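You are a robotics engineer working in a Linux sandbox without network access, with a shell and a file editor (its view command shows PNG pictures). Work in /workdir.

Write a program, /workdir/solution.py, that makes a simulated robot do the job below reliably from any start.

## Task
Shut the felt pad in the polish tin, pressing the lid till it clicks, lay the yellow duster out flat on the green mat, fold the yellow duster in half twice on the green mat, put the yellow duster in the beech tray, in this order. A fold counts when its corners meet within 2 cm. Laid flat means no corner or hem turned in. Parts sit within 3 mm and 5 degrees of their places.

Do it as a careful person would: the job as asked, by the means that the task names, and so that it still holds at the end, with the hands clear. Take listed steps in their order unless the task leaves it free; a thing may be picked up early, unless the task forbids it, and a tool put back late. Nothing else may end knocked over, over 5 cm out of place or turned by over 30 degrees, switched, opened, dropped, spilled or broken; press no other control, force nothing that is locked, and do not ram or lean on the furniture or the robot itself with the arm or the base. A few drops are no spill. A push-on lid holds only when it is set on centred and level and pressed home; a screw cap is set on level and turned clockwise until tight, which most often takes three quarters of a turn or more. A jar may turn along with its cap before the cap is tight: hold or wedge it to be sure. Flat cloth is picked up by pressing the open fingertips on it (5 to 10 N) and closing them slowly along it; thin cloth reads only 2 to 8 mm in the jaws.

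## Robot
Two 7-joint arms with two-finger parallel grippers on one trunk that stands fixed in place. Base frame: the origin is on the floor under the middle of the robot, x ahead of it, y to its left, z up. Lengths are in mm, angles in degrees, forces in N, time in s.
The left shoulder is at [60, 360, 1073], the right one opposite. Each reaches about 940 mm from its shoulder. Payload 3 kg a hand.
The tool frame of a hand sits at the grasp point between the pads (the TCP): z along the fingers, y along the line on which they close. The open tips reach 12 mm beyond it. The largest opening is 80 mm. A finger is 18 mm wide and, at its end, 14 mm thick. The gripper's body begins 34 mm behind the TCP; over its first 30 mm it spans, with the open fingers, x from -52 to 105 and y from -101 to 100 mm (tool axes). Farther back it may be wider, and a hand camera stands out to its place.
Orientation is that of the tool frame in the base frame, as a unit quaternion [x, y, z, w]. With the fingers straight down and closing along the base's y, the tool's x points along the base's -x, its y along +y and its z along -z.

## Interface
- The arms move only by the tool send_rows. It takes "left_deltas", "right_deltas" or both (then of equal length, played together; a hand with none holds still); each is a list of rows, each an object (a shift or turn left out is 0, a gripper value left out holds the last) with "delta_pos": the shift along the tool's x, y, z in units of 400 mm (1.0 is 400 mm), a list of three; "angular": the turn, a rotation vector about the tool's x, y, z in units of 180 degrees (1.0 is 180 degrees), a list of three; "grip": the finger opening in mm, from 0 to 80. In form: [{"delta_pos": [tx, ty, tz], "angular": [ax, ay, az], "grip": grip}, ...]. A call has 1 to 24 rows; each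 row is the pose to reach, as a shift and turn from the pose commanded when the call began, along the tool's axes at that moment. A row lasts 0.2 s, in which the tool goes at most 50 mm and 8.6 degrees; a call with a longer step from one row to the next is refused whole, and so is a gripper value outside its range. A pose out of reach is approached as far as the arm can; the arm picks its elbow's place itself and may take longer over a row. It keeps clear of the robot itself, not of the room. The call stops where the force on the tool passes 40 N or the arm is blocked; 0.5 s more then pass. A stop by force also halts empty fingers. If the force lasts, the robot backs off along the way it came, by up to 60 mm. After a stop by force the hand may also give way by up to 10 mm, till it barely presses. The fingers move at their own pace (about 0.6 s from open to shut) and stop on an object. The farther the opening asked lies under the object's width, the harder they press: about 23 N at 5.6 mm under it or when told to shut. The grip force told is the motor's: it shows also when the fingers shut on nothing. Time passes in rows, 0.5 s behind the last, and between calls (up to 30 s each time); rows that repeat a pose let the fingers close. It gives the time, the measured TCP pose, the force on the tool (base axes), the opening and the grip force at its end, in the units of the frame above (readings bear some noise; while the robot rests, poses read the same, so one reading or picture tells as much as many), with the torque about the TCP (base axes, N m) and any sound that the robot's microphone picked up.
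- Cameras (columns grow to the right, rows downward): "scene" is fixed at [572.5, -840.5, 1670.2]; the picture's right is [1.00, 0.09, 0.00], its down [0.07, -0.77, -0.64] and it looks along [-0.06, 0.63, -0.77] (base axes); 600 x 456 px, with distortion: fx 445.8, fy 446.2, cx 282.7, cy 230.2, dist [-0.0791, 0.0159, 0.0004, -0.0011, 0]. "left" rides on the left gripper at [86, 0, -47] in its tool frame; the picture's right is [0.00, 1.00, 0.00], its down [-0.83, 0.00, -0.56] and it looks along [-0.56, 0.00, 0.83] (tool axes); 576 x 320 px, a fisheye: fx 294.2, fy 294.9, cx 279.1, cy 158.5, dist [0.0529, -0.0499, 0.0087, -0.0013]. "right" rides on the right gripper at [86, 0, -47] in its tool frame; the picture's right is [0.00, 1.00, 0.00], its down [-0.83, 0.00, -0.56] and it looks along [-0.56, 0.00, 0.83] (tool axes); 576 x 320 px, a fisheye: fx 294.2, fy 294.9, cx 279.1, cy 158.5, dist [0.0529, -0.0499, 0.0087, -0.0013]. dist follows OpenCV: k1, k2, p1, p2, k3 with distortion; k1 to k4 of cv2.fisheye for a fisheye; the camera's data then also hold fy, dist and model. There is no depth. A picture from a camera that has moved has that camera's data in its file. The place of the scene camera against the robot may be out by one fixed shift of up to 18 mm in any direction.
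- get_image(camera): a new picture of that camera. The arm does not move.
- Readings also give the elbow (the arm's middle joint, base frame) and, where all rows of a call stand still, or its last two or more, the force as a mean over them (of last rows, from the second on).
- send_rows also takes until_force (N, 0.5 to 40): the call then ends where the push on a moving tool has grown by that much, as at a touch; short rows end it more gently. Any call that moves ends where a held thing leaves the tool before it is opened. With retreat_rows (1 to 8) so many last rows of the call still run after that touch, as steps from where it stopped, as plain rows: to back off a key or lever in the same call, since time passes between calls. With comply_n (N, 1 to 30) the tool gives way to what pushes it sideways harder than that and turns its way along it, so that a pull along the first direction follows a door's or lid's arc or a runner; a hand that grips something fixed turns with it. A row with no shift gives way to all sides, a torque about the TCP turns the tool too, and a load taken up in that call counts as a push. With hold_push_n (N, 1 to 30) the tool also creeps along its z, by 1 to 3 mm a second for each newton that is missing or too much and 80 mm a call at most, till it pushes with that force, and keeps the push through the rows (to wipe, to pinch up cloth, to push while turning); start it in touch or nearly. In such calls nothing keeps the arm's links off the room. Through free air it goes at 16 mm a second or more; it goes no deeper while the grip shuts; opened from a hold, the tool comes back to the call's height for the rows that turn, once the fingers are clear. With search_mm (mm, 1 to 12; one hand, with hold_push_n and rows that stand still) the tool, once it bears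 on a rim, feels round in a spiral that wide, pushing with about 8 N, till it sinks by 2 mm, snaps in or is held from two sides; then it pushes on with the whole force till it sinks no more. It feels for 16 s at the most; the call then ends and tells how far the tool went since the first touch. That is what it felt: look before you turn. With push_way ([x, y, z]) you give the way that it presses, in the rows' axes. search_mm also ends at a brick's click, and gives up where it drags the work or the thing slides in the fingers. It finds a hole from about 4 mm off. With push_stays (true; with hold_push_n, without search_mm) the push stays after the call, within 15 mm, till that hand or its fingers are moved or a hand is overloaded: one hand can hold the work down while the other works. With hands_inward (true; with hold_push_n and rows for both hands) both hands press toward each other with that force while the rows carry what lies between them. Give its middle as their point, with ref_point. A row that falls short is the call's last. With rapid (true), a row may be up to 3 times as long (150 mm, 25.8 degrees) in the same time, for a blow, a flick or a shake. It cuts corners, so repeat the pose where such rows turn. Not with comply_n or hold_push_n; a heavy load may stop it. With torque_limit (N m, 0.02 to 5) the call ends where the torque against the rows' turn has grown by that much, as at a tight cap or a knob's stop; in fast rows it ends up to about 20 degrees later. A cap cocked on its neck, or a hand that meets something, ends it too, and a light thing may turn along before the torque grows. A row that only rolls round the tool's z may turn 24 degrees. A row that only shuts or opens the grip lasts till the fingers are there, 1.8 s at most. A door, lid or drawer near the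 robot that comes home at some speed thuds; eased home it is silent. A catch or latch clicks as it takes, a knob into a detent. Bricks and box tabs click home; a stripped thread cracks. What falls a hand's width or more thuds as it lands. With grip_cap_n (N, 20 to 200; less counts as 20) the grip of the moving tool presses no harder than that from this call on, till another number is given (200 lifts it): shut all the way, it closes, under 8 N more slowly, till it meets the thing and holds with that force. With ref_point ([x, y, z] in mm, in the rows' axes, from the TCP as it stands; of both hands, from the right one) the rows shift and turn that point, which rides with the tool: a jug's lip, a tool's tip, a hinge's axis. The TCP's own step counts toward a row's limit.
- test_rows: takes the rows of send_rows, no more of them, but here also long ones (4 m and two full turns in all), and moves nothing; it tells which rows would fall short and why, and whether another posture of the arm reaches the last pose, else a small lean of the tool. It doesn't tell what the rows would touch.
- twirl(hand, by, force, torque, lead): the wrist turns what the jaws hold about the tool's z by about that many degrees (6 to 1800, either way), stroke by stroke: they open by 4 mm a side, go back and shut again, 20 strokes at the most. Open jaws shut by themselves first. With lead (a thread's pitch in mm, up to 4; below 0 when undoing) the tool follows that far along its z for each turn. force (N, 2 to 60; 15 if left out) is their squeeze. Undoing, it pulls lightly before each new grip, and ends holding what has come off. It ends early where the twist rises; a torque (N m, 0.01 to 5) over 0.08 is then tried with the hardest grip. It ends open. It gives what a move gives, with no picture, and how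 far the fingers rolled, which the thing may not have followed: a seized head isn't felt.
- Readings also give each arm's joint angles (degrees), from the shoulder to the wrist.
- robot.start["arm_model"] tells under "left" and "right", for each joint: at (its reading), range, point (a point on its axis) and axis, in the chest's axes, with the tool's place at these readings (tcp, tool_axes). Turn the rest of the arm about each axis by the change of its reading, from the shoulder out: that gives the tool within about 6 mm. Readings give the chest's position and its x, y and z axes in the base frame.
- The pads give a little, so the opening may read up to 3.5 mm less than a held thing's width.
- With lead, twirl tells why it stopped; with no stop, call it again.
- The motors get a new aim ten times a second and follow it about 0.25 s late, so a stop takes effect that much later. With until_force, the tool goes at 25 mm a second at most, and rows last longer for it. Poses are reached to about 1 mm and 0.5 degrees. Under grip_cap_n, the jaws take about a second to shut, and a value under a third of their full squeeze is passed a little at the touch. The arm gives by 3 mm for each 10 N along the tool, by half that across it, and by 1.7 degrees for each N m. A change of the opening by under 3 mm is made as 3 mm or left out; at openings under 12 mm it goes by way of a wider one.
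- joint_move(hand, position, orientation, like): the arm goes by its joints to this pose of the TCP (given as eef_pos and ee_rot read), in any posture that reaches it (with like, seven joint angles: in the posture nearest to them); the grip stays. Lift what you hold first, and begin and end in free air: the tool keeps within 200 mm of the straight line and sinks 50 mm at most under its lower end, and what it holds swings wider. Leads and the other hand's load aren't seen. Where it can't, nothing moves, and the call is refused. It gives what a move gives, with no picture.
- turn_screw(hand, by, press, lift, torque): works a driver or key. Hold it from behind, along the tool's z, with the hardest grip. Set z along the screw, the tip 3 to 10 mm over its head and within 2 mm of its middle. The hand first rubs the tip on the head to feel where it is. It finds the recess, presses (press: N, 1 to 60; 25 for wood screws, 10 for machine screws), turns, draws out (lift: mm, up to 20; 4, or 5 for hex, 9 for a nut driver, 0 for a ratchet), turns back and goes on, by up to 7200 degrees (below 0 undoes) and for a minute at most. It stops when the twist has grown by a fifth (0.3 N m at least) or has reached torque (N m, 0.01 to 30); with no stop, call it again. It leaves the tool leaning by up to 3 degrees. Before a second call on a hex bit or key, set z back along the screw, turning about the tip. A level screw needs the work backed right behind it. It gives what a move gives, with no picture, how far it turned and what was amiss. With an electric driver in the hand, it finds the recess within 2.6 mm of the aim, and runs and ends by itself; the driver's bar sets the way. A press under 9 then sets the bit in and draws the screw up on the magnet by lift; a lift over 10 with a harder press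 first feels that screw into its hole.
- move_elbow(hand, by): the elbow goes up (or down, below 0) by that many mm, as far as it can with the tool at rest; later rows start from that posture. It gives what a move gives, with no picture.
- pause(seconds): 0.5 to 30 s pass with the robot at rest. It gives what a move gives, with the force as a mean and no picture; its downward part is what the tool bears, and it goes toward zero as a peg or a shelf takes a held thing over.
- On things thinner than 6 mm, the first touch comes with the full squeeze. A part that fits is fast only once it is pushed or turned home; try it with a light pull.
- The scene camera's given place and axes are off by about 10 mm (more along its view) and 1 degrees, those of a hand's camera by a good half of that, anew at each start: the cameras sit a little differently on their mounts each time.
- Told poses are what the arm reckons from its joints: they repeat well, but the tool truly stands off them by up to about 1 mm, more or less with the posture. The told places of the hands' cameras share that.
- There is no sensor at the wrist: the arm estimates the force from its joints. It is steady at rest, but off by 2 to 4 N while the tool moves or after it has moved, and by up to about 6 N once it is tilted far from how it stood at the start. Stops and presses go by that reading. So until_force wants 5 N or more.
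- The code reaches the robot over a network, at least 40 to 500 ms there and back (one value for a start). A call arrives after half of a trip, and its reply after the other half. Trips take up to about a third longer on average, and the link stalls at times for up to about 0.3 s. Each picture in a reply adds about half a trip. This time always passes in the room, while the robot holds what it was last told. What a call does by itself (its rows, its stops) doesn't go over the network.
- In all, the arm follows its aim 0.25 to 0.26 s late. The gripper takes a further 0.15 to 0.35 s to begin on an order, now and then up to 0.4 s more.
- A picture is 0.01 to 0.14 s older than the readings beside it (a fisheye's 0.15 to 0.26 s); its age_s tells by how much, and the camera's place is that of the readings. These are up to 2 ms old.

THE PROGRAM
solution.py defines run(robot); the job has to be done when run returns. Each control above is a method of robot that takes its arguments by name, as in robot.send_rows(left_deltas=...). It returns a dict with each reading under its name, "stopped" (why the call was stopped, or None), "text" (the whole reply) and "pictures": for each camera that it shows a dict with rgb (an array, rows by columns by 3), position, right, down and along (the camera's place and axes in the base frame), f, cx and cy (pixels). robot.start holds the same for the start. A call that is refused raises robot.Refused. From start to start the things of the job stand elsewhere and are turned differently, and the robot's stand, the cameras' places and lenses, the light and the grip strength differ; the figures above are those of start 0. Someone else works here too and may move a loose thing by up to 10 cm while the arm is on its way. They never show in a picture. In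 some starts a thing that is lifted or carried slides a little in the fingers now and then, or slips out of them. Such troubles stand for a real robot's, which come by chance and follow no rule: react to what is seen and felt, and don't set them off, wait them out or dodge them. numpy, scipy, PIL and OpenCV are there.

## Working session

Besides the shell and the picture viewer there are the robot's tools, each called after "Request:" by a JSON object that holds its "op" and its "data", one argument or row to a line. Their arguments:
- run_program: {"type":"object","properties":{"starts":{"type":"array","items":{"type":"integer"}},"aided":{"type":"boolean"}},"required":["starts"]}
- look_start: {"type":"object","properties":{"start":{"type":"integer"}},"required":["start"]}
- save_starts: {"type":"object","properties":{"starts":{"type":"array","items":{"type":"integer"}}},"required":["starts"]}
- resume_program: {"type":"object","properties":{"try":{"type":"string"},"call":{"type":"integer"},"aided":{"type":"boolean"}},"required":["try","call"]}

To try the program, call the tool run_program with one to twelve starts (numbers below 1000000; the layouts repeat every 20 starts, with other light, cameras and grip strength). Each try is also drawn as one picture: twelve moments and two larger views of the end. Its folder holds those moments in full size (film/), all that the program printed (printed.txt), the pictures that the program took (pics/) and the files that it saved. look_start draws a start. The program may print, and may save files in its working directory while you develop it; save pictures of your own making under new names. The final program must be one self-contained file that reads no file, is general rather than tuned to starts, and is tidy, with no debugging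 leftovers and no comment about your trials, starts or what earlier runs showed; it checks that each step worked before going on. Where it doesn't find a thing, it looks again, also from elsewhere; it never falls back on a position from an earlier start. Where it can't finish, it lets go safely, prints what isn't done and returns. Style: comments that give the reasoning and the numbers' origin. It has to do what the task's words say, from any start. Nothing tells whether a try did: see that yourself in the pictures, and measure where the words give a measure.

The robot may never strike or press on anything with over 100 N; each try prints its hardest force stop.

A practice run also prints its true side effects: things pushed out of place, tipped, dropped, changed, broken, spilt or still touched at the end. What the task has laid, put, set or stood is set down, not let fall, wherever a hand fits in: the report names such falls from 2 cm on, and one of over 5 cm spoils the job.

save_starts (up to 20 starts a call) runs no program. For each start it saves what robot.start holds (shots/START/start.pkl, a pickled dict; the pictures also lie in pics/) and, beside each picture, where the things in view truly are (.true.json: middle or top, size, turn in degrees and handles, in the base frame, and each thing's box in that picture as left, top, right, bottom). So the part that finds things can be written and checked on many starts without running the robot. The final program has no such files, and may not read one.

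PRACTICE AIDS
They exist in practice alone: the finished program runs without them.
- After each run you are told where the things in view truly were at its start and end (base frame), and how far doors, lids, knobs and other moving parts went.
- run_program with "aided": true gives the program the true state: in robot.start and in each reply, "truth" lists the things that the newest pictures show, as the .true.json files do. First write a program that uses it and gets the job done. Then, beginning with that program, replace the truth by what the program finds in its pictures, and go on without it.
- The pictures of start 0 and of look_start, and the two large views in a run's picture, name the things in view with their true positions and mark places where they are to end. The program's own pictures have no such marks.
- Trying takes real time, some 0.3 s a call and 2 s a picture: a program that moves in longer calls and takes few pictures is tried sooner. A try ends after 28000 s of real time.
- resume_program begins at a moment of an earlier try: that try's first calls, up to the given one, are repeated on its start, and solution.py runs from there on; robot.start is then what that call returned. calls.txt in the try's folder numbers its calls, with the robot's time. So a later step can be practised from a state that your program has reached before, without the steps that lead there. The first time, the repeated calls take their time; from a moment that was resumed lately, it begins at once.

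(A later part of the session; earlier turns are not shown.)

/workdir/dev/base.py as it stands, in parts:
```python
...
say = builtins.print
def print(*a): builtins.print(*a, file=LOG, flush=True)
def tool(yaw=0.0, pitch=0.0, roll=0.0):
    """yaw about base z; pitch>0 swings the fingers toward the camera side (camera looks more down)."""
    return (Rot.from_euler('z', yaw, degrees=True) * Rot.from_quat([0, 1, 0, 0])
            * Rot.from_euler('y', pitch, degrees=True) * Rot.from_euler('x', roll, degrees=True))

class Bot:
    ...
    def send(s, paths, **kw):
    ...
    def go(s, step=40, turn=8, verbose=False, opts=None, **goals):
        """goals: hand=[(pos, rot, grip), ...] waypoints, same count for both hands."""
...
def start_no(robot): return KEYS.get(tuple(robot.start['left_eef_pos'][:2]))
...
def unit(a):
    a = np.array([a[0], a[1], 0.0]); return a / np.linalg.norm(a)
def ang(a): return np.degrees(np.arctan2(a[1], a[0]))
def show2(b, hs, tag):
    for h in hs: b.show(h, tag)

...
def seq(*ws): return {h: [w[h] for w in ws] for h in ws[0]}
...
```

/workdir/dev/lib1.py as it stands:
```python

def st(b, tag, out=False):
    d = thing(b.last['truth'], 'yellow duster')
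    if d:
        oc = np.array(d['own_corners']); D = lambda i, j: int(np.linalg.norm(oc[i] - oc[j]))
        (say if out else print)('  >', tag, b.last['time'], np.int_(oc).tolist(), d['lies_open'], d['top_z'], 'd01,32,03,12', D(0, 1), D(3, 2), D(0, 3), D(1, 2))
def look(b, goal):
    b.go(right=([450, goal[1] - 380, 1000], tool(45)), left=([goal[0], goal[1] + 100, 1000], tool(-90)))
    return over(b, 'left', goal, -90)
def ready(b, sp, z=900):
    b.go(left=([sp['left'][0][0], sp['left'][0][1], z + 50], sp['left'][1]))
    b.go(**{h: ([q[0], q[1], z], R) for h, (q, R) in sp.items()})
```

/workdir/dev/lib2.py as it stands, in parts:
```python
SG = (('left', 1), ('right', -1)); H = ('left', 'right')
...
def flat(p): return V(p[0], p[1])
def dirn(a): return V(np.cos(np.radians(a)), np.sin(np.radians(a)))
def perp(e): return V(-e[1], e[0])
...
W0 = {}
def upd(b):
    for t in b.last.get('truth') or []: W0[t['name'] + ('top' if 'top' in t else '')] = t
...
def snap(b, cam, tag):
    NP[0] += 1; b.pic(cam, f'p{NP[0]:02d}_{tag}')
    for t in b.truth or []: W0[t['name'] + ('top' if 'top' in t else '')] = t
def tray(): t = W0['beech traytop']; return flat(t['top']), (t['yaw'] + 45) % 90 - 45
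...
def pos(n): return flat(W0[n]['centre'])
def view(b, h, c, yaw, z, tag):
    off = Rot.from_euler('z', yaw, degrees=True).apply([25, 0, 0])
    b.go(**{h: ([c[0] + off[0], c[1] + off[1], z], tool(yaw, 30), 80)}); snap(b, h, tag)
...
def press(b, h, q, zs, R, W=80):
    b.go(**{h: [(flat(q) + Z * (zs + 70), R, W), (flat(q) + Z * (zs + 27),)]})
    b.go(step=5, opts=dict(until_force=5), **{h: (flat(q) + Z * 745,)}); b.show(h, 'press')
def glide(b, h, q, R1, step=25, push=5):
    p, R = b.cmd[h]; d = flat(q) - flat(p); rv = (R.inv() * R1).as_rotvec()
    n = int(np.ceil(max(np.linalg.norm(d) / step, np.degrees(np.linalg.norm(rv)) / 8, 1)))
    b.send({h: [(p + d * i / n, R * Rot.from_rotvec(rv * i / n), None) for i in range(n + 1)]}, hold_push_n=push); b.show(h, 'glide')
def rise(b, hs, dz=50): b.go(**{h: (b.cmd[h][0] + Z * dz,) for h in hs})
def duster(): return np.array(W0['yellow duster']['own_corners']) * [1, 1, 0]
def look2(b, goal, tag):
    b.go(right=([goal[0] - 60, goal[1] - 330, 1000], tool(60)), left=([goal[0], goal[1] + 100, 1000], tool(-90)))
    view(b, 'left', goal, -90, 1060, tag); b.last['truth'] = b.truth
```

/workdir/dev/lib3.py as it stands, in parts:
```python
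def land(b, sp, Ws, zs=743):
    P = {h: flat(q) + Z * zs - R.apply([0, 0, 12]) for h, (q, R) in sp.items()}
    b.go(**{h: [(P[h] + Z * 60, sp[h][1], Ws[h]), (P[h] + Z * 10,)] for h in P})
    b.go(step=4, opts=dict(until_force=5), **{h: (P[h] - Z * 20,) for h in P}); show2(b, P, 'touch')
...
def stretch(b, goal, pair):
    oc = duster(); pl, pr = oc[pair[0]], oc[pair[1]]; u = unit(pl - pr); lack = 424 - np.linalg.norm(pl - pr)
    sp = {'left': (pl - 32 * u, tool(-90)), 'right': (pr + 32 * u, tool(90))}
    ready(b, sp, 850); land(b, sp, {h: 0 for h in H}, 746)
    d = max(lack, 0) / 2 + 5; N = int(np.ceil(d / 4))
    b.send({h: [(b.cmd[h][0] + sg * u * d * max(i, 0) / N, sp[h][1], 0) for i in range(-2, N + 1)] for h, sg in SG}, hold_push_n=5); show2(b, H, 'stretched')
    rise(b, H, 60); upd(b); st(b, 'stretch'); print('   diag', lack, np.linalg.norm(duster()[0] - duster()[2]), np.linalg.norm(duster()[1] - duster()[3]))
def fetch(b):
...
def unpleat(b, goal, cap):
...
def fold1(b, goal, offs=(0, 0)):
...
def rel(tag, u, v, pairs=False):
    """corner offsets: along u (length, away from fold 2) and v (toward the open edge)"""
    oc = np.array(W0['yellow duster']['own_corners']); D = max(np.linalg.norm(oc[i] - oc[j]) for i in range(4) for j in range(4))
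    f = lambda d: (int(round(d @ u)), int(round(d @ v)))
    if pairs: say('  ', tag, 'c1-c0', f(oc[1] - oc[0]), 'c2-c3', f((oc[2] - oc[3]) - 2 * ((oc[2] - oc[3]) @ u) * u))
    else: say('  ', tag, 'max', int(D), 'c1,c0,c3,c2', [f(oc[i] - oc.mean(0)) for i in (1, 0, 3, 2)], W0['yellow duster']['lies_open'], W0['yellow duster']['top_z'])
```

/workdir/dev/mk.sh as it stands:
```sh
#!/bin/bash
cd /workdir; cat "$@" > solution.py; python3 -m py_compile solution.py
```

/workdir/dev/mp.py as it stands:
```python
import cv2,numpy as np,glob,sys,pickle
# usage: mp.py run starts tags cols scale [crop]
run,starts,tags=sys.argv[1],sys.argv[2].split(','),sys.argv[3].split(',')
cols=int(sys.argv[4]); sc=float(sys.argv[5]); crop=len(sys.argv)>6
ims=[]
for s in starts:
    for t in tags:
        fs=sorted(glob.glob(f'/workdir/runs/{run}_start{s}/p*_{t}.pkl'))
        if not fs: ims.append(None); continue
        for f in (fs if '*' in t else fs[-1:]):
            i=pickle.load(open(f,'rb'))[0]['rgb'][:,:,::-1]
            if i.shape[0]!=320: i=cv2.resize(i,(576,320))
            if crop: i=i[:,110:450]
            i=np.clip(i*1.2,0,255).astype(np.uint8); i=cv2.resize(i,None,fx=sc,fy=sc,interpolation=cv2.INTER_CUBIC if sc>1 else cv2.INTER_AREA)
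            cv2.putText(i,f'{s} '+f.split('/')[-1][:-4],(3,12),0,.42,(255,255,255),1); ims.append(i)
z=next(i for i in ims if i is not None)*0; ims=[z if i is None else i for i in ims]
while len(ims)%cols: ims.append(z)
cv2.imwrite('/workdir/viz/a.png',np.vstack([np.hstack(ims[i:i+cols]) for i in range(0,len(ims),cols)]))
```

```bash
cd /workdir; cat > dev/lib4.py <<'EOF'
def sweep(b, E, W, gap, k=1, push=7, zs=745, cap=40, step=4.5):
    """E: hand -> (edge point, inward unit, R). The outer finger sweeps the edge to the inner one."""
    sp = {h: (q + d * (W / 2 - gap), R) for h, (q, d, R) in E.items()}
    land(b, sp, {h: W for h in E}, zs)
    ws = [W, W] + list(np.linspace(W, 13, int(np.ceil((W - 13) / step)) + 1)[1:])
    b.send({h: [(b.cmd[h][0] + E[h][1] * k * (W - w) / 2, E[h][2], w) for w in ws] + [(b.cmd[h][0] + E[h][1] * k * (W - 6) / 2, E[h][2], 0)] * 3 for h in E}, hold_push_n=push, grip_cap_n=cap); show2(b, E, 'swept')
    for h in E: b.cmd[h] = (b.cmd[h][0] - Z * 2, E[h][2])
    b.send({h: [(b.cmd[h][0] + Z * 2, E[h][2], 0)] * 2 for h in E}); show2(b, E, 'shut')
def grips(b, hs): return [(b.last[h + '_opening'], int(b.last[h + '_grasp_force'])) for h in hs]
EOF
cat > dev/e10.py <<'EOF'
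def run(robot):
    b = Bot(robot); no = start_no(robot); upd(b)
    idx = [0, 20, 40, 60, 11, 31, 51, 71, 7, 27, 10, 30].index(no)
    W, k, gap = [(30, 1, 5), (40, 1, 5), (50, 1, 5), (60, 1, 5), (30, 0, 5), (40, 0, 5), (50, 0, 5), (60, 0, 5), (40, 1, -8), (50, 1, -8), (40, 1, 5), (50, 1, 5)][idx]
    rl = 25 if idx >= 10 else 0
    Wc, kc = [(40, 1), (50, 1), (60, 1)][idx % 3]
    say('variant', W, k, gap, rl, 'carry', Wc, kc)
    goal = fetch(b); unpleat(b, goal, 40)
    if W0['yellow duster']['lies_open'] < 0.85: return
    stretch(b, goal, (1, 3)); stretch(b, goal, (0, 2))
    look2(b, goal, 'flat'); st(b, 'flat')
    if not fold1(b, goal): return
    oc = duster()
    mL, mR = (oc[0] + oc[1]) / 2, (oc[3] + oc[2]) / 2; e = unit(mR - mL); n = perp(e)   # e: toward -x, n: to the open edge (-y)
    rel('fold1', -e, n, True)
    sgn = dict(SG); lat = {'left': 130, 'right': 17}
    end = mL - e * max((oc[0] - mL) @ -e, (oc[1] - mL) @ -e)
    E = {h: (end - lat[h] * n, e, tool(ang(n) + (0 if h == 'left' else 180))) for h in H}
    ready(b, {h: (q, R) for h, (q, d, R) in E.items()})
    sweep(b, E, W, gap, k); say('   f2', grips(b, H)); st(b, 'pinched')
    l = W - gap; Lh = np.linalg.norm(mR - mL) / 2; s0 = Lh - l; m = (mL + mR) / 2
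    def at(s, z, g=0, r=0): return {h: (m - e * s - lat[h] * n + Z * (755 + z), Rot.from_rotvec(n * np.radians(r)) * E[h][2], g) for h in H}
    b.go(step=15, **at(s0 - 5, 40)); st(b, 'lifted'); say('   lifted z', [int(c[2]) for c in W0['yellow duster']['own_corners']] if upd(b) is None else 0, grips(b, H)); snap(b, 'right', 'liftR')
    b.go(step=20, **seq(at(s0 * .5, s0 * .65), at(0, s0 * .75, 0, rl / 2), at(-s0 * .55, s0 * .6, 0, rl), at(-s0 - 2, 25, 0, rl), at(-s0 - 3, 12, 0, rl))); st(b, 'down2'); snap(b, 'right', 'downR')
    b.go(step=10, **seq(at(-s0 - 3, 14, 50, rl), at(-s0 - 5, 20, 50, rl), at(-s0 - 15, 70, 50, rl / 2)))
    look2(b, goal, 'fold2'); st(b, 'fold2'); rel('fold2', e, n)
    b.go(left=([goal[0], goal[1] + 300, 1050],))
    tc, ta = tray(); u = dirn(ta - 90)
    press(b, 'right', pos('yellow duster'), 760, tool(ang(e)), 60); glide(b, 'right', tc - u * 255, tool(90 + ta)); rise(b, ['right'], 60)
    view(b, 'right', tc - u * 255, 90, 1060, 'packet'); rel('turned', -u, -perp(u))
    q = np.array(W0['yellow duster']['corners']); c = pos('yellow duster'); front = max((flat(p) - c) @ u for p in q); print(q, c)
    R = tool(ta); sweep(b, {'right': (c + u * front, -u, R)}, Wc, 6, kc, zs=760); say('   carry', grips(b, ['right']))
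    def at(s, z, g=0): return (tc + u * s + Z * z, R, g)
    s0 = (flat(b.cmd['right'][0]) - tc) @ u; s1 = 75 - (Wc - 6) + 8
    b.go(step=15, right=[at(s0 + 15, 820)]); snap(b, 'right', 'carryR')
    b.go(step=15, right=[at(-30, 820), at(s1 - 25, 790), at(s1, 772)]); st(b, 'down3')
    b.go(step=10, right=[at(s1, 774, 50), at(s1 + 3, 782, 50), at(s1 + 8, 830, 50)])
    view(b, 'right', tc, 90, 1060, 'final'); b.last['truth'] = b.truth; st(b, 'final'); rel('final', -u, -perp(u))
EOF
sh dev/mk.sh dev/base.py dev/lib1.py dev/lib2.py dev/lib3.py dev/lib4.py dev/e10.py; python -c "import ast;ast.parse(open('solution.py').read())"
```

```text
(no output)
```

Request:
{"op": "run_program", "data": {
  "starts": [0,20,40,60,11,31,51,71,7,27,10,30],
  "aided": true
}}

```text
start 0: the program ran to its end; ended at 262 s after 113 calls; force stops 0; side effects: none; picture: runs/012_start0/film.png
truly, at the start (base frame, mm): polish tin middle [829.0, -361.0, 760.0], turned -110.0 degrees; felt pad middle [713.0, -320.0, 749.0], turned -162.0 degrees; red tin lid middle [707.0, -504.0, 748.0], turned 170.0 degrees; yellow duster middle [519.0, 266.0, 761.0], its own corners [[399.0, 205.0, 761.0], [348.0, 266.0, 761.0], [641.0, 329.0, 749.0], [691.0, 262.0, 761.0]], 37% lying open; green mat top [538.0, -50.0, 740.0], turned -90.0 degrees; beech tray top [441.0, -396.0, 746.0], turned -89.0 degrees; polished walnut board middle [527.0, 191.0, 750.0], turned -87.0 degrees; raised ash panel middle [563.0, 435.0, 808.0], turned -90.0 degrees; raised ash panel middle [633.0, 435.0, 808.0], turned -90.0 degrees; beech tray middle [441.0, -396.0, 753.0], turned -89.0 degrees
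truly, at the end (base frame, mm): polish tin middle [829.0, -361.0, 760.0], turned -110.0 degrees; felt pad middle [713.0, -320.0, 749.0], turned -162.0 degrees; red tin lid middle [707.0, -504.0, 748.0], turned 170.0 degrees; yellow duster middle [435.0, -393.0, 752.0], its own corners [[403.0, -435.0, 752.0], [362.0, -331.0, 760.0], [341.0, -342.0, 747.0], [356.0, -334.0, 747.0]], 26% lying open; green mat top [538.0, -50.0, 740.0], turned -90.0 degrees; beech tray top [441.0, -396.0, 746.0], turned -89.0 degrees; polished walnut board middle [527.0, 191.0, 750.0], turned -87.0 degrees; beech tray middle [441.0, -396.0, 753.0], turned -89.0 degrees; raised ash panel middle [563.0, 435.0, 808.0], turned -90.0 degrees; raised ash panel middle [633.0, 435.0, 808.0], turned -90.0 degrees; oak end rail middle [418.0, 410.0, 750.0], turned -91.0 degrees; oak double grooved rail middle [418.0, 480.0, 750.0], turned -88.0 degrees
variant 30 1 5 0 carry 40 1
  tt [[-34, 64], [264, 53], [302, 0]] [(2.8, 10.8), (2.5, 8.3)]
  > flat0 83.0 [[409, 76, 741], [682, 68, 741], [693, -232, 741], [395, -224, 741]] 0.91 762.0 d01,32,03,12 273 298 300 300
   fold1 c1-c0 (0, 2) c2-c3 (4, 4)
   f2 [(5.5, 14), (2.1, 23)]
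   lifted z [747, 779, 741, 741] [(2.1, 22), (2.1, 22)]
   fold2 max 119 c1,c0,c3,c2 [(35, -1), (-81, -29), (24, 9), (22, 21)] 0.26 777.0
   turned max 112 c1,c0,c3,c2 [(34, -2), (-76, -28), (22, 9), (19, 21)] 0.26 778.0
   carry [(3.7, 23)]
   final max 112 c1,c0,c3,c2 [(30, 3), (-75, -36), (27, 9), (19, 24)] 0.26 773.0

start 20: the program ran to its end; ended at 225 s after 119 calls; force stops 0; side effects: none; picture: runs/012_start20/film.png
truly, at the start (base frame, mm): polish tin middle [829.0, -361.0, 760.0], turned -110.0 degrees; felt pad middle [713.0, -320.0, 749.0], turned -162.0 degrees; red tin lid middle [707.0, -504.0, 748.0], turned 170.0 degrees; yellow duster middle [519.0, 266.0, 761.0], its own corners [[399.0, 205.0, 761.0], [348.0, 266.0, 761.0], [641.0, 329.0, 749.0], [691.0, 262.0, 761.0]], 37% lying open; green mat top [538.0, -50.0, 740.0], turned -90.0 degrees; beech tray top [441.0, -396.0, 746.0], turned -89.0 degrees; beech tray middle [441.0, -396.0, 753.0], turned -89.0 degrees; polished walnut board middle [527.0, 191.0, 750.0], turned -87.0 degrees; raised ash panel middle [563.0, 435.0, 808.0], turned -90.0 degrees; oak end rail middle [418.0, 410.0, 750.0], turned -91.0 degrees
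truly, at the end (base frame, mm): polish tin middle [829.0, -361.0, 760.0], turned -110.0 degrees; felt pad middle [713.0, -320.0, 749.0], turned -162.0 degrees; red tin lid middle [707.0, -504.0, 748.0], turned 170.0 degrees; yellow duster middle [442.0, -392.0, 752.0], its own corners [[419.0, -452.0, 782.0], [374.0, -319.0, 759.0], [369.0, -310.0, 749.0], [376.0, -302.0, 748.0]], 27% lying open; green mat top [538.0, -50.0, 740.0], turned -90.0 degrees; beech tray top [441.0, -396.0, 746.0], turned -89.0 degrees; polished walnut board middle [527.0, 191.0, 750.0], turned -87.0 degrees; beech tray middle [441.0, -396.0, 753.0], turned -89.0 degrees; raised ash panel middle [563.0, 435.0, 808.0], turned -90.0 degrees; raised ash panel middle [633.0, 435.0, 808.0], turned -90.0 degrees; oak end rail middle [418.0, 410.0, 750.0], turned -91.0 degrees; oak double grooved rail middle [418.0, 480.0, 750.0], turned -88.0 degrees
variant 40 1 5 0 carry 50 1
  tt [[-35, 65], [264, 58], [301, 0]] [(2.6, 37.1), (2.3, 18.6)]
  > flat0 73.9 [[405, 73, 741], [682, 64, 742], [663, -237, 741], [393, -227, 741]] 0.91 758.0 d01,32,03,12 277 270 300 301
   fold1 c1-c0 (-6, 5) c2-c3 (3, 1)
   f2 [(2.3, 7), (2.6, 8)]
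   lifted z [741, 786, 743, 741] [(2.0, 7), (2.6, 8)]
   fold2 max 155 c1,c0,c3,c2 [(36, 10), (-109, -33), (35, 10), (39, 12)] 0.27 775.0
   turned max 154 c1,c0,c3,c2 [(36, 11), (-108, -36), (35, 12), (38, 13)] 0.27 776.0
   carry [(4.0, 37)]
   final max 159 c1,c0,c3,c2 [(27, 10), (-107, -33), (44, 8), (36, 15)] 0.27 783.0

start 40: the program ran to its end; ended at 234 s after 114 calls; force stops 0; side effects: none; picture: runs/012_start40/film.png
truly, at the start (base frame, mm): polish tin middle [829.0, -361.0, 760.0], turned -110.0 degrees; felt pad middle [713.0, -320.0, 749.0], turned -162.0 degrees; red tin lid middle [707.0, -504.0, 748.0], turned 170.0 degrees; yellow duster middle [519.0, 266.0, 761.0], its own corners [[399.0, 205.0, 761.0], [348.0, 266.0, 761.0], [641.0, 329.0, 749.0], [691.0, 262.0, 761.0]], 37% lying open; green mat top [538.0, -50.0, 740.0], turned -90.0 degrees; beech tray top [441.0, -396.0, 746.0], turned -89.0 degrees; polished walnut board middle [527.0, 191.0, 750.0], turned -87.0 degrees; beech tray middle [441.0, -396.0, 753.0], turned -89.0 degrees; raised ash panel middle [563.0, 435.0, 808.0], turned -90.0 degrees; oak end rail middle [418.0, 410.0, 750.0], turned -91.0 degrees
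truly, at the end (base frame, mm): polish tin middle [829.0, -361.0, 760.0], turned -110.0 degrees; felt pad middle [713.0, -320.0, 749.0], turned -162.0 degrees; red tin lid middle [707.0, -504.0, 748.0], turned 170.0 degrees; yellow duster middle [437.0, -389.0, 753.0], its own corners [[360.0, -338.0, 755.0], [359.0, -329.0, 758.0], [354.0, -326.0, 748.0], [361.0, -308.0, 748.0]], 27% lying open; green mat top [538.0, -50.0, 740.0], turned -90.0 degrees; beech tray top [441.0, -396.0, 746.0], turned -89.0 degrees; polished walnut board middle [527.0, 191.0, 750.0], turned -87.0 degrees; beech tray middle [441.0, -396.0, 753.0], turned -89.0 degrees; raised ash panel middle [563.0, 435.0, 808.0], turned -90.0 degrees; raised ash panel middle [633.0, 435.0, 808.0], turned -90.0 degrees; oak end rail middle [418.0, 410.0, 750.0], turned -91.0 degrees; oak double grooved rail middle [418.0, 480.0, 750.0], turned -88.0 degrees
variant 50 1 5 0 carry 60 1
  tt [[-34, 66], [265, 58], [301, 0]] [(2.9, 5.5), (2.4, 9.2)]
  > flat0 75.0 [[421, 60, 741], [671, 65, 741], [700, -235, 745], [429, -242, 741]] 0.87 765.0 d01,32,03,12 250 271 302 301
   fold1 c1-c0 (-1, 5) c2-c3 (4, 0)
   f2 [(6.5, 8), (2.6, 25)]
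   lifted z [741, 780, 743, 742] [(6.2, 7), (2.4, 25)]
   fold2 max 114 c1,c0,c3,c2 [(18, 8), (-79, -20), (29, 5), (33, 6)] 0.27 766.0
   turned max 112 c1,c0,c3,c2 [(18, 7), (-78, -20), (28, 7), (32, 6)] 0.27 769.0
   carry [(6.7, 4)]
   final max 30 c1,c0,c3,c2 [(-4, 0), (-13, -1), (17, -3), (-1, 5)] 0.27 777.0

start 60: the program ran to its end; ended at 208 s after 110 calls; force stops 0; side effects: none; picture: runs/012_start60/film.png
truly, at the start (base frame, mm): polish tin middle [829.0, -361.0, 760.0], turned -110.0 degrees; felt pad middle [713.0, -320.0, 749.0], turned -162.0 degrees; red tin lid middle [707.0, -504.0, 748.0], turned 170.0 degrees; yellow duster middle [519.0, 266.0, 761.0], its own corners [[399.0, 205.0, 761.0], [348.0, 266.0, 761.0], [641.0, 329.0, 749.0], [691.0, 262.0, 761.0]], 37% lying open; green mat top [538.0, -50.0, 740.0], turned -90.0 degrees; beech tray top [441.0, -396.0, 746.0], turned -89.0 degrees; polished walnut board middle [527.0, 191.0, 750.0], turned -87.0 degrees; beech tray middle [441.0, -396.0, 753.0], turned -89.0 degrees; raised ash panel middle [563.0, 435.0, 808.0], turned -90.0 degrees; raised ash panel middle [633.0, 435.0, 808.0], turned -90.0 degrees; oak end rail middle [418.0, 410.0, 750.0], turned -91.0 degrees; oak double grooved rail middle [418.0, 480.0, 750.0], turned -88.0 degrees
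truly, at the end (base frame, mm): polish tin middle [829.0, -361.0, 760.0], turned -110.0 degrees; felt pad middle [713.0, -320.0, 749.0], turned -162.0 degrees; red tin lid middle [707.0, -504.0, 748.0], turned 170.0 degrees; yellow duster middle [439.0, -396.0, 752.0], its own corners [[416.0, -466.0, 764.0], [360.0, -371.0, 765.0], [360.0, -320.0, 749.0], [362.0, -324.0, 747.0]], 26% lying open; green mat top [538.0, -50.0, 740.0], turned -90.0 degrees; beech tray top [441.0, -396.0, 746.0], turned -89.0 degrees; polished walnut board middle [527.0, 191.0, 750.0], turned -87.0 degrees; beech tray middle [441.0, -396.0, 753.0], turned -89.0 degrees; raised ash panel middle [563.0, 435.0, 808.0], turned -90.0 degrees; raised ash panel middle [633.0, 435.0, 808.0], turned -90.0 degrees; oak end rail middle [418.0, 410.0, 750.0], turned -91.0 degrees; oak double grooved rail middle [418.0, 480.0, 750.0], turned -88.0 degrees
variant 60 1 5 0 carry 40 1
  tt [[-34, 67], [265, 58], [301, 0]] [(2.7, 5.5), (2.4, 13.5)]
  > flat0 66.9 [[407, 60, 741], [699, 57, 742], [670, -249, 741], [395, -238, 741]] 0.94 755.0 d01,32,03,12 292 275 298 307
   fold1 c1-c0 (-1, 3) c2-c3 (4, 0)
   f2 [(5.9, 13), (3.5, 9)]
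   lifted z [741, 795, 743, 741] [(4.9, 30), (3.2, 10)]
   fold2 max 133 c1,c0,c3,c2 [(-4, 6), (-81, -30), (41, 11), (44, 13)] 0.25 775.0
   turned max 140 c1,c0,c3,c2 [(1, 8), (-85, -37), (40, 13), (44, 15)] 0.26 771.0
   carry [(3.8, 29)]
   final max 157 c1,c0,c3,c2 [(0, 15), (-96, -40), (46, 12), (50, 14)] 0.26 777.0

start 11: the program ran to its end; ended at 272 s after 116 calls; force stops 0; side effects: none; picture: runs/012_start11/film.png
truly, at the start (base frame, mm): polish tin middle [725.0, -276.0, 760.0], turned 112.0 degrees; felt pad middle [642.0, -276.0, 749.0], turned 106.0 degrees; red tin lid middle [712.0, -372.0, 748.0], turned -146.0 degrees; yellow duster middle [521.0, 235.0, 763.0], its own corners [[398.0, 184.0, 753.0], [355.0, 250.0, 741.0], [648.0, 290.0, 773.0], [692.0, 215.0, 761.0]], 37% lying open; green mat top [538.0, -50.0, 740.0], turned -90.0 degrees; beech tray top [448.0, -391.0, 746.0], turned -90.0 degrees; polished walnut board middle [597.0, 223.0, 750.0], turned -93.0 degrees; raised ash panel middle [563.0, 435.0, 808.0], turned -90.0 degrees; raised ash panel middle [633.0, 435.0, 808.0], turned -90.0 degrees; beech tray middle [448.0, -391.0, 753.0], turned -90.0 degrees; oak end rail middle [418.0, 410.0, 750.0], turned -91.0 degrees; oak double grooved rail middle [418.0, 480.0, 750.0], turned -88.0 degrees
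truly, at the end (base frame, mm): polish tin middle [725.0, -276.0, 760.0], turned 112.0 degrees; felt pad middle [642.0, -276.0, 749.0], turned 106.0 degrees; red tin lid middle [712.0, -372.0, 748.0], turned -146.0 degrees; yellow duster middle [452.0, -378.0, 752.0], its own corners [[376.0, -313.0, 751.0], [386.0, -299.0, 752.0], [384.0, -300.0, 748.0], [392.0, -290.0, 747.0]], 26% lying open; green mat top [538.0, -50.0, 740.0], turned -90.0 degrees; beech tray top [448.0, -391.0, 746.0], turned -90.0 degrees; raised ash panel middle [563.0, 435.0, 808.0], turned -90.0 degrees; polished walnut board middle [597.0, 223.0, 750.0], turned -93.0 degrees; raised ash panel middle [633.0, 435.0, 808.0], turned -90.0 degrees; beech tray middle [448.0, -391.0, 753.0], turned -90.0 degrees; oak end rail middle [418.0, 410.0, 750.0], turned -91.0 degrees; oak double grooved rail middle [418.0, 480.0, 750.0], turned -88.0 degrees; oak end rail middle [418.0, 550.0, 750.0], turned -85.0 degrees
variant 30 0 5 0 carry 50 1
  tt [[-32, 69], [267, 60], [303, 0]] [(2.7, 15.9), (1.9, 9.2)]
  > flat0 86.4 [[402, 92, 741], [681, 88, 741], [684, -215, 741], [393, -208, 741]] 0.94 762.0 d01,32,03,12 279 291 300 303
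   fold1 c1-c0 (-4, 3) c2-c3 (2, 5)
   f2 [(1.5, 35), (1.9, 35)]
   lifted z [743, 788, 742, 741] [(1.5, 35), (1.9, 35)]
   fold2 max 135 c1,c0,c3,c2 [(35, 10), (-96, -25), (30, 5), (32, 10)] 0.27 774.0
   turned max 134 c1,c0,c3,c2 [(34, 11), (-95, -27), (30, 6), (32, 11)] 0.26 776.0
   carry [(4.9, 36)]
   final max 28 c1,c0,c3,c2 [(2, -2), (-12, 8), (10, -8), (0, 0)] 0.26 773.0

start 31: the program ran to its end; ended at 207 s after 111 calls; force stops 0; side effects: none; picture: runs/012_start31/film.png
truly, at the start (base frame, mm): polish tin middle [725.0, -276.0, 760.0], turned 112.0 degrees; felt pad middle [642.0, -276.0, 749.0], turned 106.0 degrees; red tin lid middle [712.0, -372.0, 748.0], turned -146.0 degrees; yellow duster middle [521.0, 235.0, 763.0], its own corners [[398.0, 184.0, 753.0], [355.0, 250.0, 741.0], [648.0, 290.0, 773.0], [692.0, 215.0, 761.0]], 37% lying open; green mat top [538.0, -50.0, 740.0], turned -90.0 degrees; beech tray top [448.0, -391.0, 746.0], turned -90.0 degrees; beech tray middle [448.0, -391.0, 753.0], turned -90.0 degrees; polished walnut board middle [597.0, 223.0, 750.0], turned -93.0 degrees; raised ash panel middle [563.0, 435.0, 808.0], turned -90.0 degrees; raised ash panel middle [633.0, 435.0, 808.0], turned -90.0 degrees; oak end rail middle [418.0, 410.0, 750.0], turned -91.0 degrees
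truly, at the end (base frame, mm): polish tin middle [725.0, -276.0, 760.0], turned 112.0 degrees; felt pad middle [642.0, -276.0, 749.0], turned 106.0 degrees; red tin lid middle [712.0, -372.0, 748.0], turned -146.0 degrees; yellow duster middle [444.0, -375.0, 753.0], its own corners [[417.0, -433.0, 780.0], [377.0, -315.0, 767.0], [355.0, -307.0, 747.0], [366.0, -294.0, 750.0]], 27% lying open; green mat top [538.0, -50.0, 740.0], turned -90.0 degrees; beech tray top [448.0, -391.0, 746.0], turned -90.0 degrees; raised ash panel middle [563.0, 435.0, 808.0], turned -90.0 degrees; polished walnut board middle [597.0, 223.0, 750.0], turned -93.0 degrees; beech tray middle [448.0, -391.0, 753.0], turned -90.0 degrees; raised ash panel middle [633.0, 435.0, 808.0], turned -90.0 degrees; oak end rail middle [418.0, 410.0, 750.0], turned -91.0 degrees; oak double grooved rail middle [418.0, 480.0, 750.0], turned -88.0 degrees; oak end rail middle [418.0, 550.0, 750.0], turned -85.0 degrees
variant 40 0 5 0 carry 60 1
  tt [[-32, 68], [267, 60], [303, 0]] [(2.5, 16.0), (2.1, 6.8)]
  > flat0 65.0 [[402, 89, 741], [674, 86, 741], [688, -216, 743], [392, -211, 741]] 0.93 765.0 d01,32,03,12 272 296 300 302
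   fold1 c1-c0 (-2, 3) c2-c3 (10, 29)
   f2 [(2.9, 38), (2.4, 38)]
   lifted z [764, 781, 741, 741] [(1.7, 38), (2.4, 39)]
   fold2 max 157 c1,c0,c3,c2 [(27, 6), (-103, -36), (34, 2), (41, 27)] 0.28 771.0
   turned max 155 c1,c0,c3,c2 [(32, 7), (-100, -43), (33, 6), (36, 31)] 0.27 778.0
   carry [(4.3, 39)]
   final max 151 c1,c0,c3,c2 [(22, 2), (-96, -38), (43, 13), (30, 24)] 0.27 786.0

start 51: the program ran to its end; ended at 251 s after 115 calls; force stops 0; side effects: none; picture: runs/012_start51/film.png
truly, at the start (base frame, mm): polish tin middle [725.0, -277.0, 760.0], turned 112.0 degrees; felt pad middle [642.0, -276.0, 749.0], turned 106.0 degrees; red tin lid middle [711.0, -372.0, 748.0], turned -146.0 degrees; yellow duster middle [521.0, 235.0, 763.0], its own corners [[398.0, 184.0, 753.0], [355.0, 249.0, 741.0], [648.0, 290.0, 773.0], [692.0, 214.0, 761.0]], 37% lying open; green mat top [538.0, -50.0, 740.0], turned -90.0 degrees; beech tray top [448.0, -391.0, 746.0], turned -90.0 degrees; beech tray middle [448.0, -391.0, 753.0], turned -90.0 degrees; polished walnut board middle [598.0, 223.0, 750.0], turned -93.0 degrees; raised ash panel middle [633.0, 435.0, 808.0], turned -90.0 degrees; raised ash panel middle [563.0, 435.0, 808.0], turned -90.0 degrees; oak end rail middle [418.0, 410.0, 750.0], turned -91.0 degrees
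truly, at the end (base frame, mm): polish tin middle [725.0, -277.0, 760.0], turned 112.0 degrees; felt pad middle [642.0, -276.0, 749.0], turned 106.0 degrees; red tin lid middle [711.0, -372.0, 748.0], turned -146.0 degrees; yellow duster middle [462.0, -379.0, 751.0], its own corners [[388.0, -295.0, 753.0], [404.0, -289.0, 762.0], [402.0, -303.0, 748.0], [404.0, -307.0, 747.0]], 27% lying open; green mat top [538.0, -50.0, 740.0], turned -90.0 degrees; beech tray top [448.0, -391.0, 746.0], turned -90.0 degrees; raised ash panel middle [563.0, 435.0, 808.0], turned -90.0 degrees; polished walnut board middle [598.0, 223.0, 750.0], turned -93.0 degrees; beech tray middle [448.0, -391.0, 753.0], turned -90.0 degrees; raised ash panel middle [633.0, 435.0, 808.0], turned -90.0 degrees; oak end rail middle [418.0, 410.0, 750.0], turned -91.0 degrees; oak double grooved rail middle [418.0, 480.0, 750.0], turned -88.0 degrees; oak end rail middle [418.0, 550.0, 750.0], turned -85.0 degrees
variant 50 0 5 0 carry 40 1
  tt [[-33, 69], [266, 62], [303, 0]] [(2.5, 13.3), (2.3, 14.5)]
  > flat0 78.2 [[397, 77, 741], [673, 90, 741], [657, -217, 741], [406, -223, 741]] 0.88 764.0 d01,32,03,12 276 251 300 307
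   fold1 c1-c0 (-3, 2) c2-c3 (4, 1)
   f2 [(4.4, 37), (4.8, 9)]
   lifted z [741, 781, 743, 741] [(4.2, 37), (2.5, 37)]
   fold2 max 104 c1,c0,c3,c2 [(30, 7), (-71, -18), (18, 5), (23, 6)] 0.26 771.0
   turned max 108 c1,c0,c3,c2 [(31, 10), (-71, -25), (18, 7), (23, 9)] 0.27 772.0
   carry [(2.7, 37)]
   final max 23 c1,c0,c3,c2 [(10, -5), (4, 12), (-8, -4), (-4, -2)] 0.27 776.0

start 71: the program ran to its end; ended at 232 s after 117 calls; force stops 0; side effects: none; picture: runs/012_start71/film.png
truly, at the start (base frame, mm): polish tin middle [725.0, -276.0, 760.0], turned 112.0 degrees; felt pad middle [642.0, -276.0, 749.0], turned 106.0 degrees; red tin lid middle [712.0, -372.0, 748.0], turned -146.0 degrees; yellow duster middle [521.0, 235.0, 763.0], its own corners [[398.0, 184.0, 753.0], [355.0, 250.0, 741.0], [648.0, 290.0, 773.0], [692.0, 215.0, 761.0]], 37% lying open; green mat top [538.0, -50.0, 740.0], turned -90.0 degrees; beech tray top [448.0, -391.0, 746.0], turned -90.0 degrees; polished walnut board middle [597.0, 223.0, 750.0], turned -93.0 degrees; beech tray middle [448.0, -391.0, 753.0], turned -90.0 degrees; raised ash panel middle [633.0, 435.0, 808.0], turned -90.0 degrees; raised ash panel middle [563.0, 435.0, 808.0], turned -90.0 degrees
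truly, at the end (base frame, mm): polish tin middle [725.0, -276.0, 760.0], turned 112.0 degrees; felt pad middle [642.0, -276.0, 749.0], turned 106.0 degrees; red tin lid middle [712.0, -372.0, 748.0], turned -146.0 degrees; yellow duster middle [450.0, -375.0, 751.0], its own corners [[358.0, -312.0, 747.0], [378.0, -292.0, 760.0], [377.0, -318.0, 748.0], [381.0, -321.0, 747.0]], 28% lying open; green mat top [538.0, -50.0, 740.0], turned -90.0 degrees; beech tray top [448.0, -391.0, 746.0], turned -90.0 degrees; raised ash panel middle [563.0, 435.0, 808.0], turned -90.0 degrees; polished walnut board middle [597.0, 223.0, 750.0], turned -93.0 degrees; beech tray middle [448.0, -391.0, 753.0], turned -90.0 degrees; raised ash panel middle [633.0, 435.0, 808.0], turned -90.0 degrees; oak end rail middle [418.0, 410.0, 750.0], turned -91.0 degrees; oak double grooved rail middle [418.0, 480.0, 750.0], turned -88.0 degrees; oak end rail middle [418.0, 550.0, 750.0], turned -85.0 degrees
variant 60 0 5 0 carry 50 1
  tt [[-33, 69], [266, 61], [303, 0]] [(2.2, 34.1), (2.2, 8.6)]
  > flat0 69.6 [[400, 84, 741], [681, 89, 741], [663, -220, 741], [395, -216, 741]] 0.91 759.0 d01,32,03,12 281 268 300 309
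   fold1 c1-c0 (-2, 2) c2-c3 (5, 4)
   f2 [(4.2, 8), (3.6, 8)]
   lifted z [741, 782, 742, 741] [(4.2, 8), (3.6, 9)]
   fold2 max 116 c1,c0,c3,c2 [(9, 9), (-75, -27), (30, 7), (35, 11)] 0.24 771.0
   turned max 114 c1,c0,c3,c2 [(8, 10), (-69, -37), (29, 12), (32, 16)] 0.24 768.0
   carry [(5.0, 9)]
   final max 31 c1,c0,c3,c2 [(19, -5), (-1, 16), (-10, -7), (-7, -3)] 0.28 777.0

start 7: the program ran to its end; ended at 232 s after 121 calls; force stops 0; side effects: none; picture: runs/012_start7/film.png
truly, at the start (base frame, mm): polish tin middle [642.0, -272.0, 760.0], turned -67.0 degrees; felt pad middle [783.0, -170.0, 749.0], turned 77.0 degrees; red tin lid middle [829.0, -428.0, 748.0], turned -153.0 degrees; yellow duster middle [524.0, 241.0, 765.0], its own corners [[401.0, 184.0, 761.0], [354.0, 247.0, 759.0], [649.0, 301.0, 774.0], [696.0, 228.0, 761.0]], 37% lying open; green mat top [538.0, -50.0, 740.0], turned -90.0 degrees; beech tray top [449.0, -333.0, 746.0], turned -82.0 degrees; polished walnut board middle [555.0, 231.0, 750.0], turned -93.0 degrees; raised ash panel middle [563.0, 435.0, 808.0], turned -90.0 degrees; raised ash panel middle [633.0, 435.0, 808.0], turned -90.0 degrees; oak end rail middle [418.0, 410.0, 750.0], turned -91.0 degrees
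truly, at the end (base frame, mm): polish tin middle [642.0, -272.0, 760.0], turned -67.0 degrees; felt pad middle [783.0, -170.0, 749.0], turned 77.0 degrees; red tin lid middle [829.0, -428.0, 748.0], turned -153.0 degrees; yellow duster middle [451.0, -331.0, 754.0], its own corners [[427.0, -404.0, 769.0], [376.0, -294.0, 750.0], [377.0, -248.0, 747.0], [401.0, -246.0, 747.0]], 26% lying open; green mat top [538.0, -50.0, 740.0], turned -90.0 degrees; beech tray top [449.0, -338.0, 746.0], turned -90.0 degrees; raised ash panel middle [563.0, 435.0, 808.0], turned -90.0 degrees; polished walnut board middle [555.0, 231.0, 750.0], turned -93.0 degrees; raised ash panel middle [633.0, 435.0, 808.0], turned -90.0 degrees; beech tray middle [449.0, -338.0, 753.0], turned -90.0 degrees; oak end rail middle [418.0, 410.0, 750.0], turned -91.0 degrees; oak double grooved rail middle [418.0, 480.0, 750.0], turned -88.0 degrees; oak end rail middle [418.0, 550.0, 750.0], turned -85.0 degrees
variant 40 1 -8 0 carry 60 1
  tt [[-35, 65], [265, 63], [302, 0]] [(2.6, 11.9), (2.3, 9.3)]
  > flat0 80.8 [[402, 82, 741], [685, 93, 741], [654, -212, 741], [407, -217, 741]] 0.89 767.0 d01,32,03,12 283 247 299 306
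   fold1 c1-c0 (2, 5) c2-c3 (0, 23)
   f2 [(2.6, 36), (2.3, 35)]
   lifted z [742, 765, 741, 741] [(2.3, 35), (2.3, 36)]
   fold2 max 169 c1,c0,c3,c2 [(-4, 14), (-103, -39), (55, 1), (53, 25)] 0.27 776.0
   turned max 168 c1,c0,c3,c2 [(-1, 14), (-101, -44), (53, 3), (50, 27)] 0.28 770.0
   carry [(6.5, 12)]
   final max 165 c1,c0,c3,c2 [(4, 19), (-106, -32), (52, -6), (50, 18)] 0.26 785.0

start 27: the program ran to its end; ended at 216 s after 119 calls; force stops 0; side effects: none; picture: runs/012_start27/film.png
truly, at the start (base frame, mm): polish tin middle [642.0, -272.0, 760.0], turned -67.0 degrees; felt pad middle [783.0, -171.0, 749.0], turned 77.0 degrees; red tin lid middle [829.0, -429.0, 748.0], turned -153.0 degrees; yellow duster middle [524.0, 240.0, 765.0], its own corners [[401.0, 184.0, 761.0], [354.0, 247.0, 759.0], [649.0, 301.0, 774.0], [696.0, 228.0, 761.0]], 37% lying open; green mat top [538.0, -50.0, 740.0], turned -90.0 degrees; beech tray top [449.0, -334.0, 746.0], turned -82.0 degrees; polished walnut board middle [555.0, 231.0, 750.0], turned -93.0 degrees; beech tray middle [449.0, -334.0, 753.0], turned -82.0 degrees; raised ash panel middle [563.0, 435.0, 808.0], turned -90.0 degrees; raised ash panel middle [633.0, 435.0, 808.0], turned -90.0 degrees; oak end rail middle [418.0, 410.0, 750.0], turned -91.0 degrees
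truly, at the end (base frame, mm): polish tin middle [642.0, -272.0, 760.0], turned -67.0 degrees; felt pad middle [783.0, -171.0, 749.0], turned 77.0 degrees; red tin lid middle [829.0, -429.0, 748.0], turned -153.0 degrees; yellow duster middle [442.0, -337.0, 751.0], its own corners [[350.0, -293.0, 748.0], [358.0, -269.0, 750.0], [363.0, -270.0, 748.0], [370.0, -269.0, 747.0]], 27% lying open; green mat top [538.0, -50.0, 740.0], turned -90.0 degrees; beech tray top [449.0, -337.0, 746.0], turned -90.0 degrees; raised ash panel middle [563.0, 435.0, 808.0], turned -90.0 degrees; polished walnut board middle [555.0, 231.0, 750.0], turned -93.0 degrees; raised ash panel middle [633.0, 435.0, 808.0], turned -90.0 degrees; beech tray middle [449.0, -337.0, 753.0], turned -90.0 degrees; oak end rail middle [418.0, 410.0, 750.0], turned -91.0 degrees; oak double grooved rail middle [418.0, 480.0, 750.0], turned -88.0 degrees; oak end rail middle [418.0, 550.0, 750.0], turned -85.0 degrees
variant 50 1 -8 0 carry 40 1
  tt [[-34, 65], [264, 63], [301, 0]] [(2.4, 41.8), (2.0, 41.4)]
  > flat0 71.6 [[422, 104, 741], [683, 94, 741], [646, -209, 741], [408, -197, 741]] 0.85 766.0 d01,32,03,12 261 238 301 305
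   fold1 c1-c0 (-2, 3) c2-c3 (3, 3)
   f2 [(3.8, 40), (2.4, 33)]
   lifted z [741, 766, 743, 741] [(3.6, 40), (2.4, 33)]
   fold2 max 120 c1,c0,c3,c2 [(-32, 6), (-68, -10), (48, 0), (52, 4)] 0.25 777.0
   turned max 116 c1,c0,c3,c2 [(-36, 3), (-64, -7), (48, 0), (52, 4)] 0.25 769.0
   carry [(3.2, 40)]
   final max 31 c1,c0,c3,c2 [(6, 2), (-18, 10), (6, -10), (5, -3)] 0.27 771.0

start 10: the program ran to its end; ended at 249 s after 125 calls; force stops 0; side effects: none; picture: runs/012_start10/film.png
truly, at the start (base frame, mm): polish tin middle [582.0, -373.0, 760.0], turned -51.0 degrees; felt pad middle [704.0, -296.0, 749.0], turned -123.0 degrees; red tin lid middle [755.0, -384.0, 748.0], turned 90.0 degrees; yellow duster middle [467.0, 292.0, 764.0], its own corners [[344.0, 233.0, 761.0], [297.0, 298.0, 759.0], [591.0, 354.0, 770.0], [639.0, 281.0, 761.0]], 37% lying open; green mat top [488.0, 0.0, 740.0], turned -90.0 degrees; beech tray top [407.0, -306.0, 746.0], turned -89.0 degrees; beech tray middle [407.0, -306.0, 753.0], turned -89.0 degrees; polished walnut board middle [490.0, 244.0, 750.0], turned -93.0 degrees; raised ash panel middle [583.0, 485.0, 808.0], turned -90.0 degrees; raised ash panel middle [513.0, 485.0, 808.0], turned -90.0 degrees
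truly, at the end (base frame, mm): polish tin middle [582.0, -373.0, 760.0], turned -51.0 degrees; felt pad middle [704.0, -296.0, 749.0], turned -123.0 degrees; red tin lid middle [755.0, -384.0, 748.0], turned 90.0 degrees; yellow duster middle [416.0, -320.0, 754.0], its own corners [[347.0, -257.0, 751.0], [359.0, -247.0, 764.0], [353.0, -243.0, 749.0], [365.0, -225.0, 748.0]], 25% lying open; green mat top [488.0, 0.0, 740.0], turned -90.0 degrees; beech tray top [408.0, -323.0, 746.0], turned -90.0 degrees; polished walnut board middle [490.0, 244.0, 750.0], turned -93.0 degrees; beech tray middle [408.0, -323.0, 753.0], turned -90.0 degrees; raised ash panel middle [513.0, 485.0, 808.0], turned -90.0 degrees; raised ash panel middle [583.0, 485.0, 808.0], turned -90.0 degrees; oak end rail middle [368.0, 460.0, 750.0], turned -91.0 degrees; oak double grooved rail middle [368.0, 530.0, 750.0], turned -88.0 degrees
variant 40 1 5 25 carry 50 1
  tt [[-34, 65], [266, 62], [302, 0]] [(2.7, 5.1), (2.1, 6.4)]
  > flat0 85.7 [[350, 105, 741], [635, 102, 741], [631, -200, 741], [340, -194, 741]] 0.94 756.0 d01,32,03,12 285 291 299 302
   fold1 c1-c0 (-1, 3) c2-c3 (2, 1)
   f2 [(3.9, 7), (3.0, 5)]
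   lifted z [745, 780, 743, 741] [(3.9, 6), (3.0, 6)]
   fold2 max 25 c1,c0,c3,c2 [(2, 1), (2, -12), (-3, 5), (-1, 7)] 0.26 768.0
   turned max 25 c1,c0,c3,c2 [(2, 0), (3, -12), (-4, 5), (-1, 6)] 0.26 767.0
   carry [(4.2, 25)]
   final max 36 c1,c0,c3,c2 [(-4, -3), (-14, 9), (18, -9), (0, 3)] 0.25 783.0

start 30: the program ran to its end; ended at 81 s after 44 calls; force stops 0; side effects: none; picture: runs/012_start30/film.png
truly, at the start (base frame, mm): polish tin middle [582.0, -373.0, 760.0], turned -51.0 degrees; felt pad middle [704.0, -296.0, 749.0], turned -123.0 degrees; red tin lid middle [756.0, -383.0, 748.0], turned 90.0 degrees; yellow duster middle [467.0, 292.0, 764.0], its own corners [[344.0, 233.0, 761.0], [296.0, 299.0, 759.0], [591.0, 354.0, 770.0], [639.0, 282.0, 761.0]], 37% lying open; green mat top [488.0, 0.0, 740.0], turned -90.0 degrees; beech tray top [407.0, -306.0, 746.0], turned -89.0 degrees; beech tray middle [407.0, -306.0, 753.0], turned -89.0 degrees; polished walnut board middle [490.0, 244.0, 750.0], turned -93.0 degrees
truly, at the end (base frame, mm): polish tin middle [582.0, -373.0, 760.0], turned -51.0 degrees; felt pad middle [704.0, -296.0, 749.0], turned -123.0 degrees; red tin lid middle [756.0, -383.0, 748.0], turned 90.0 degrees; yellow duster middle [502.0, -33.0, 744.0], its own corners [[376.0, 126.0, 741.0], [625.0, 113.0, 742.0], [602.0, -190.0, 743.0], [353.0, -174.0, 741.0]], 84% lying open; green mat top [488.0, 0.0, 740.0], turned -90.0 degrees; beech tray top [407.0, -323.0, 746.0], turned -90.0 degrees; beech tray middle [407.0, -323.0, 753.0], turned -90.0 degrees; polished walnut board middle [490.0, 244.0, 750.0], turned -93.0 degrees
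variant 50 1 5 25 carry 60 1
  tt [[-33, 67], [266, 62], [302, 0]] [(2.8, 9.1), (2.5, 7.4)]
  > flat0 80.6 [[376, 126, 741], [625, 113, 742], [602, -190, 743], [353, -174, 741]] 0.84 767.0 d01,32,03,12 249 249 300 303
```

```bash
cd /workdir; python dev/mp.py 012 40,71,10 liftR,downR,fold2,carryR,final 5 0.85 c
```

```text
(no output)
```

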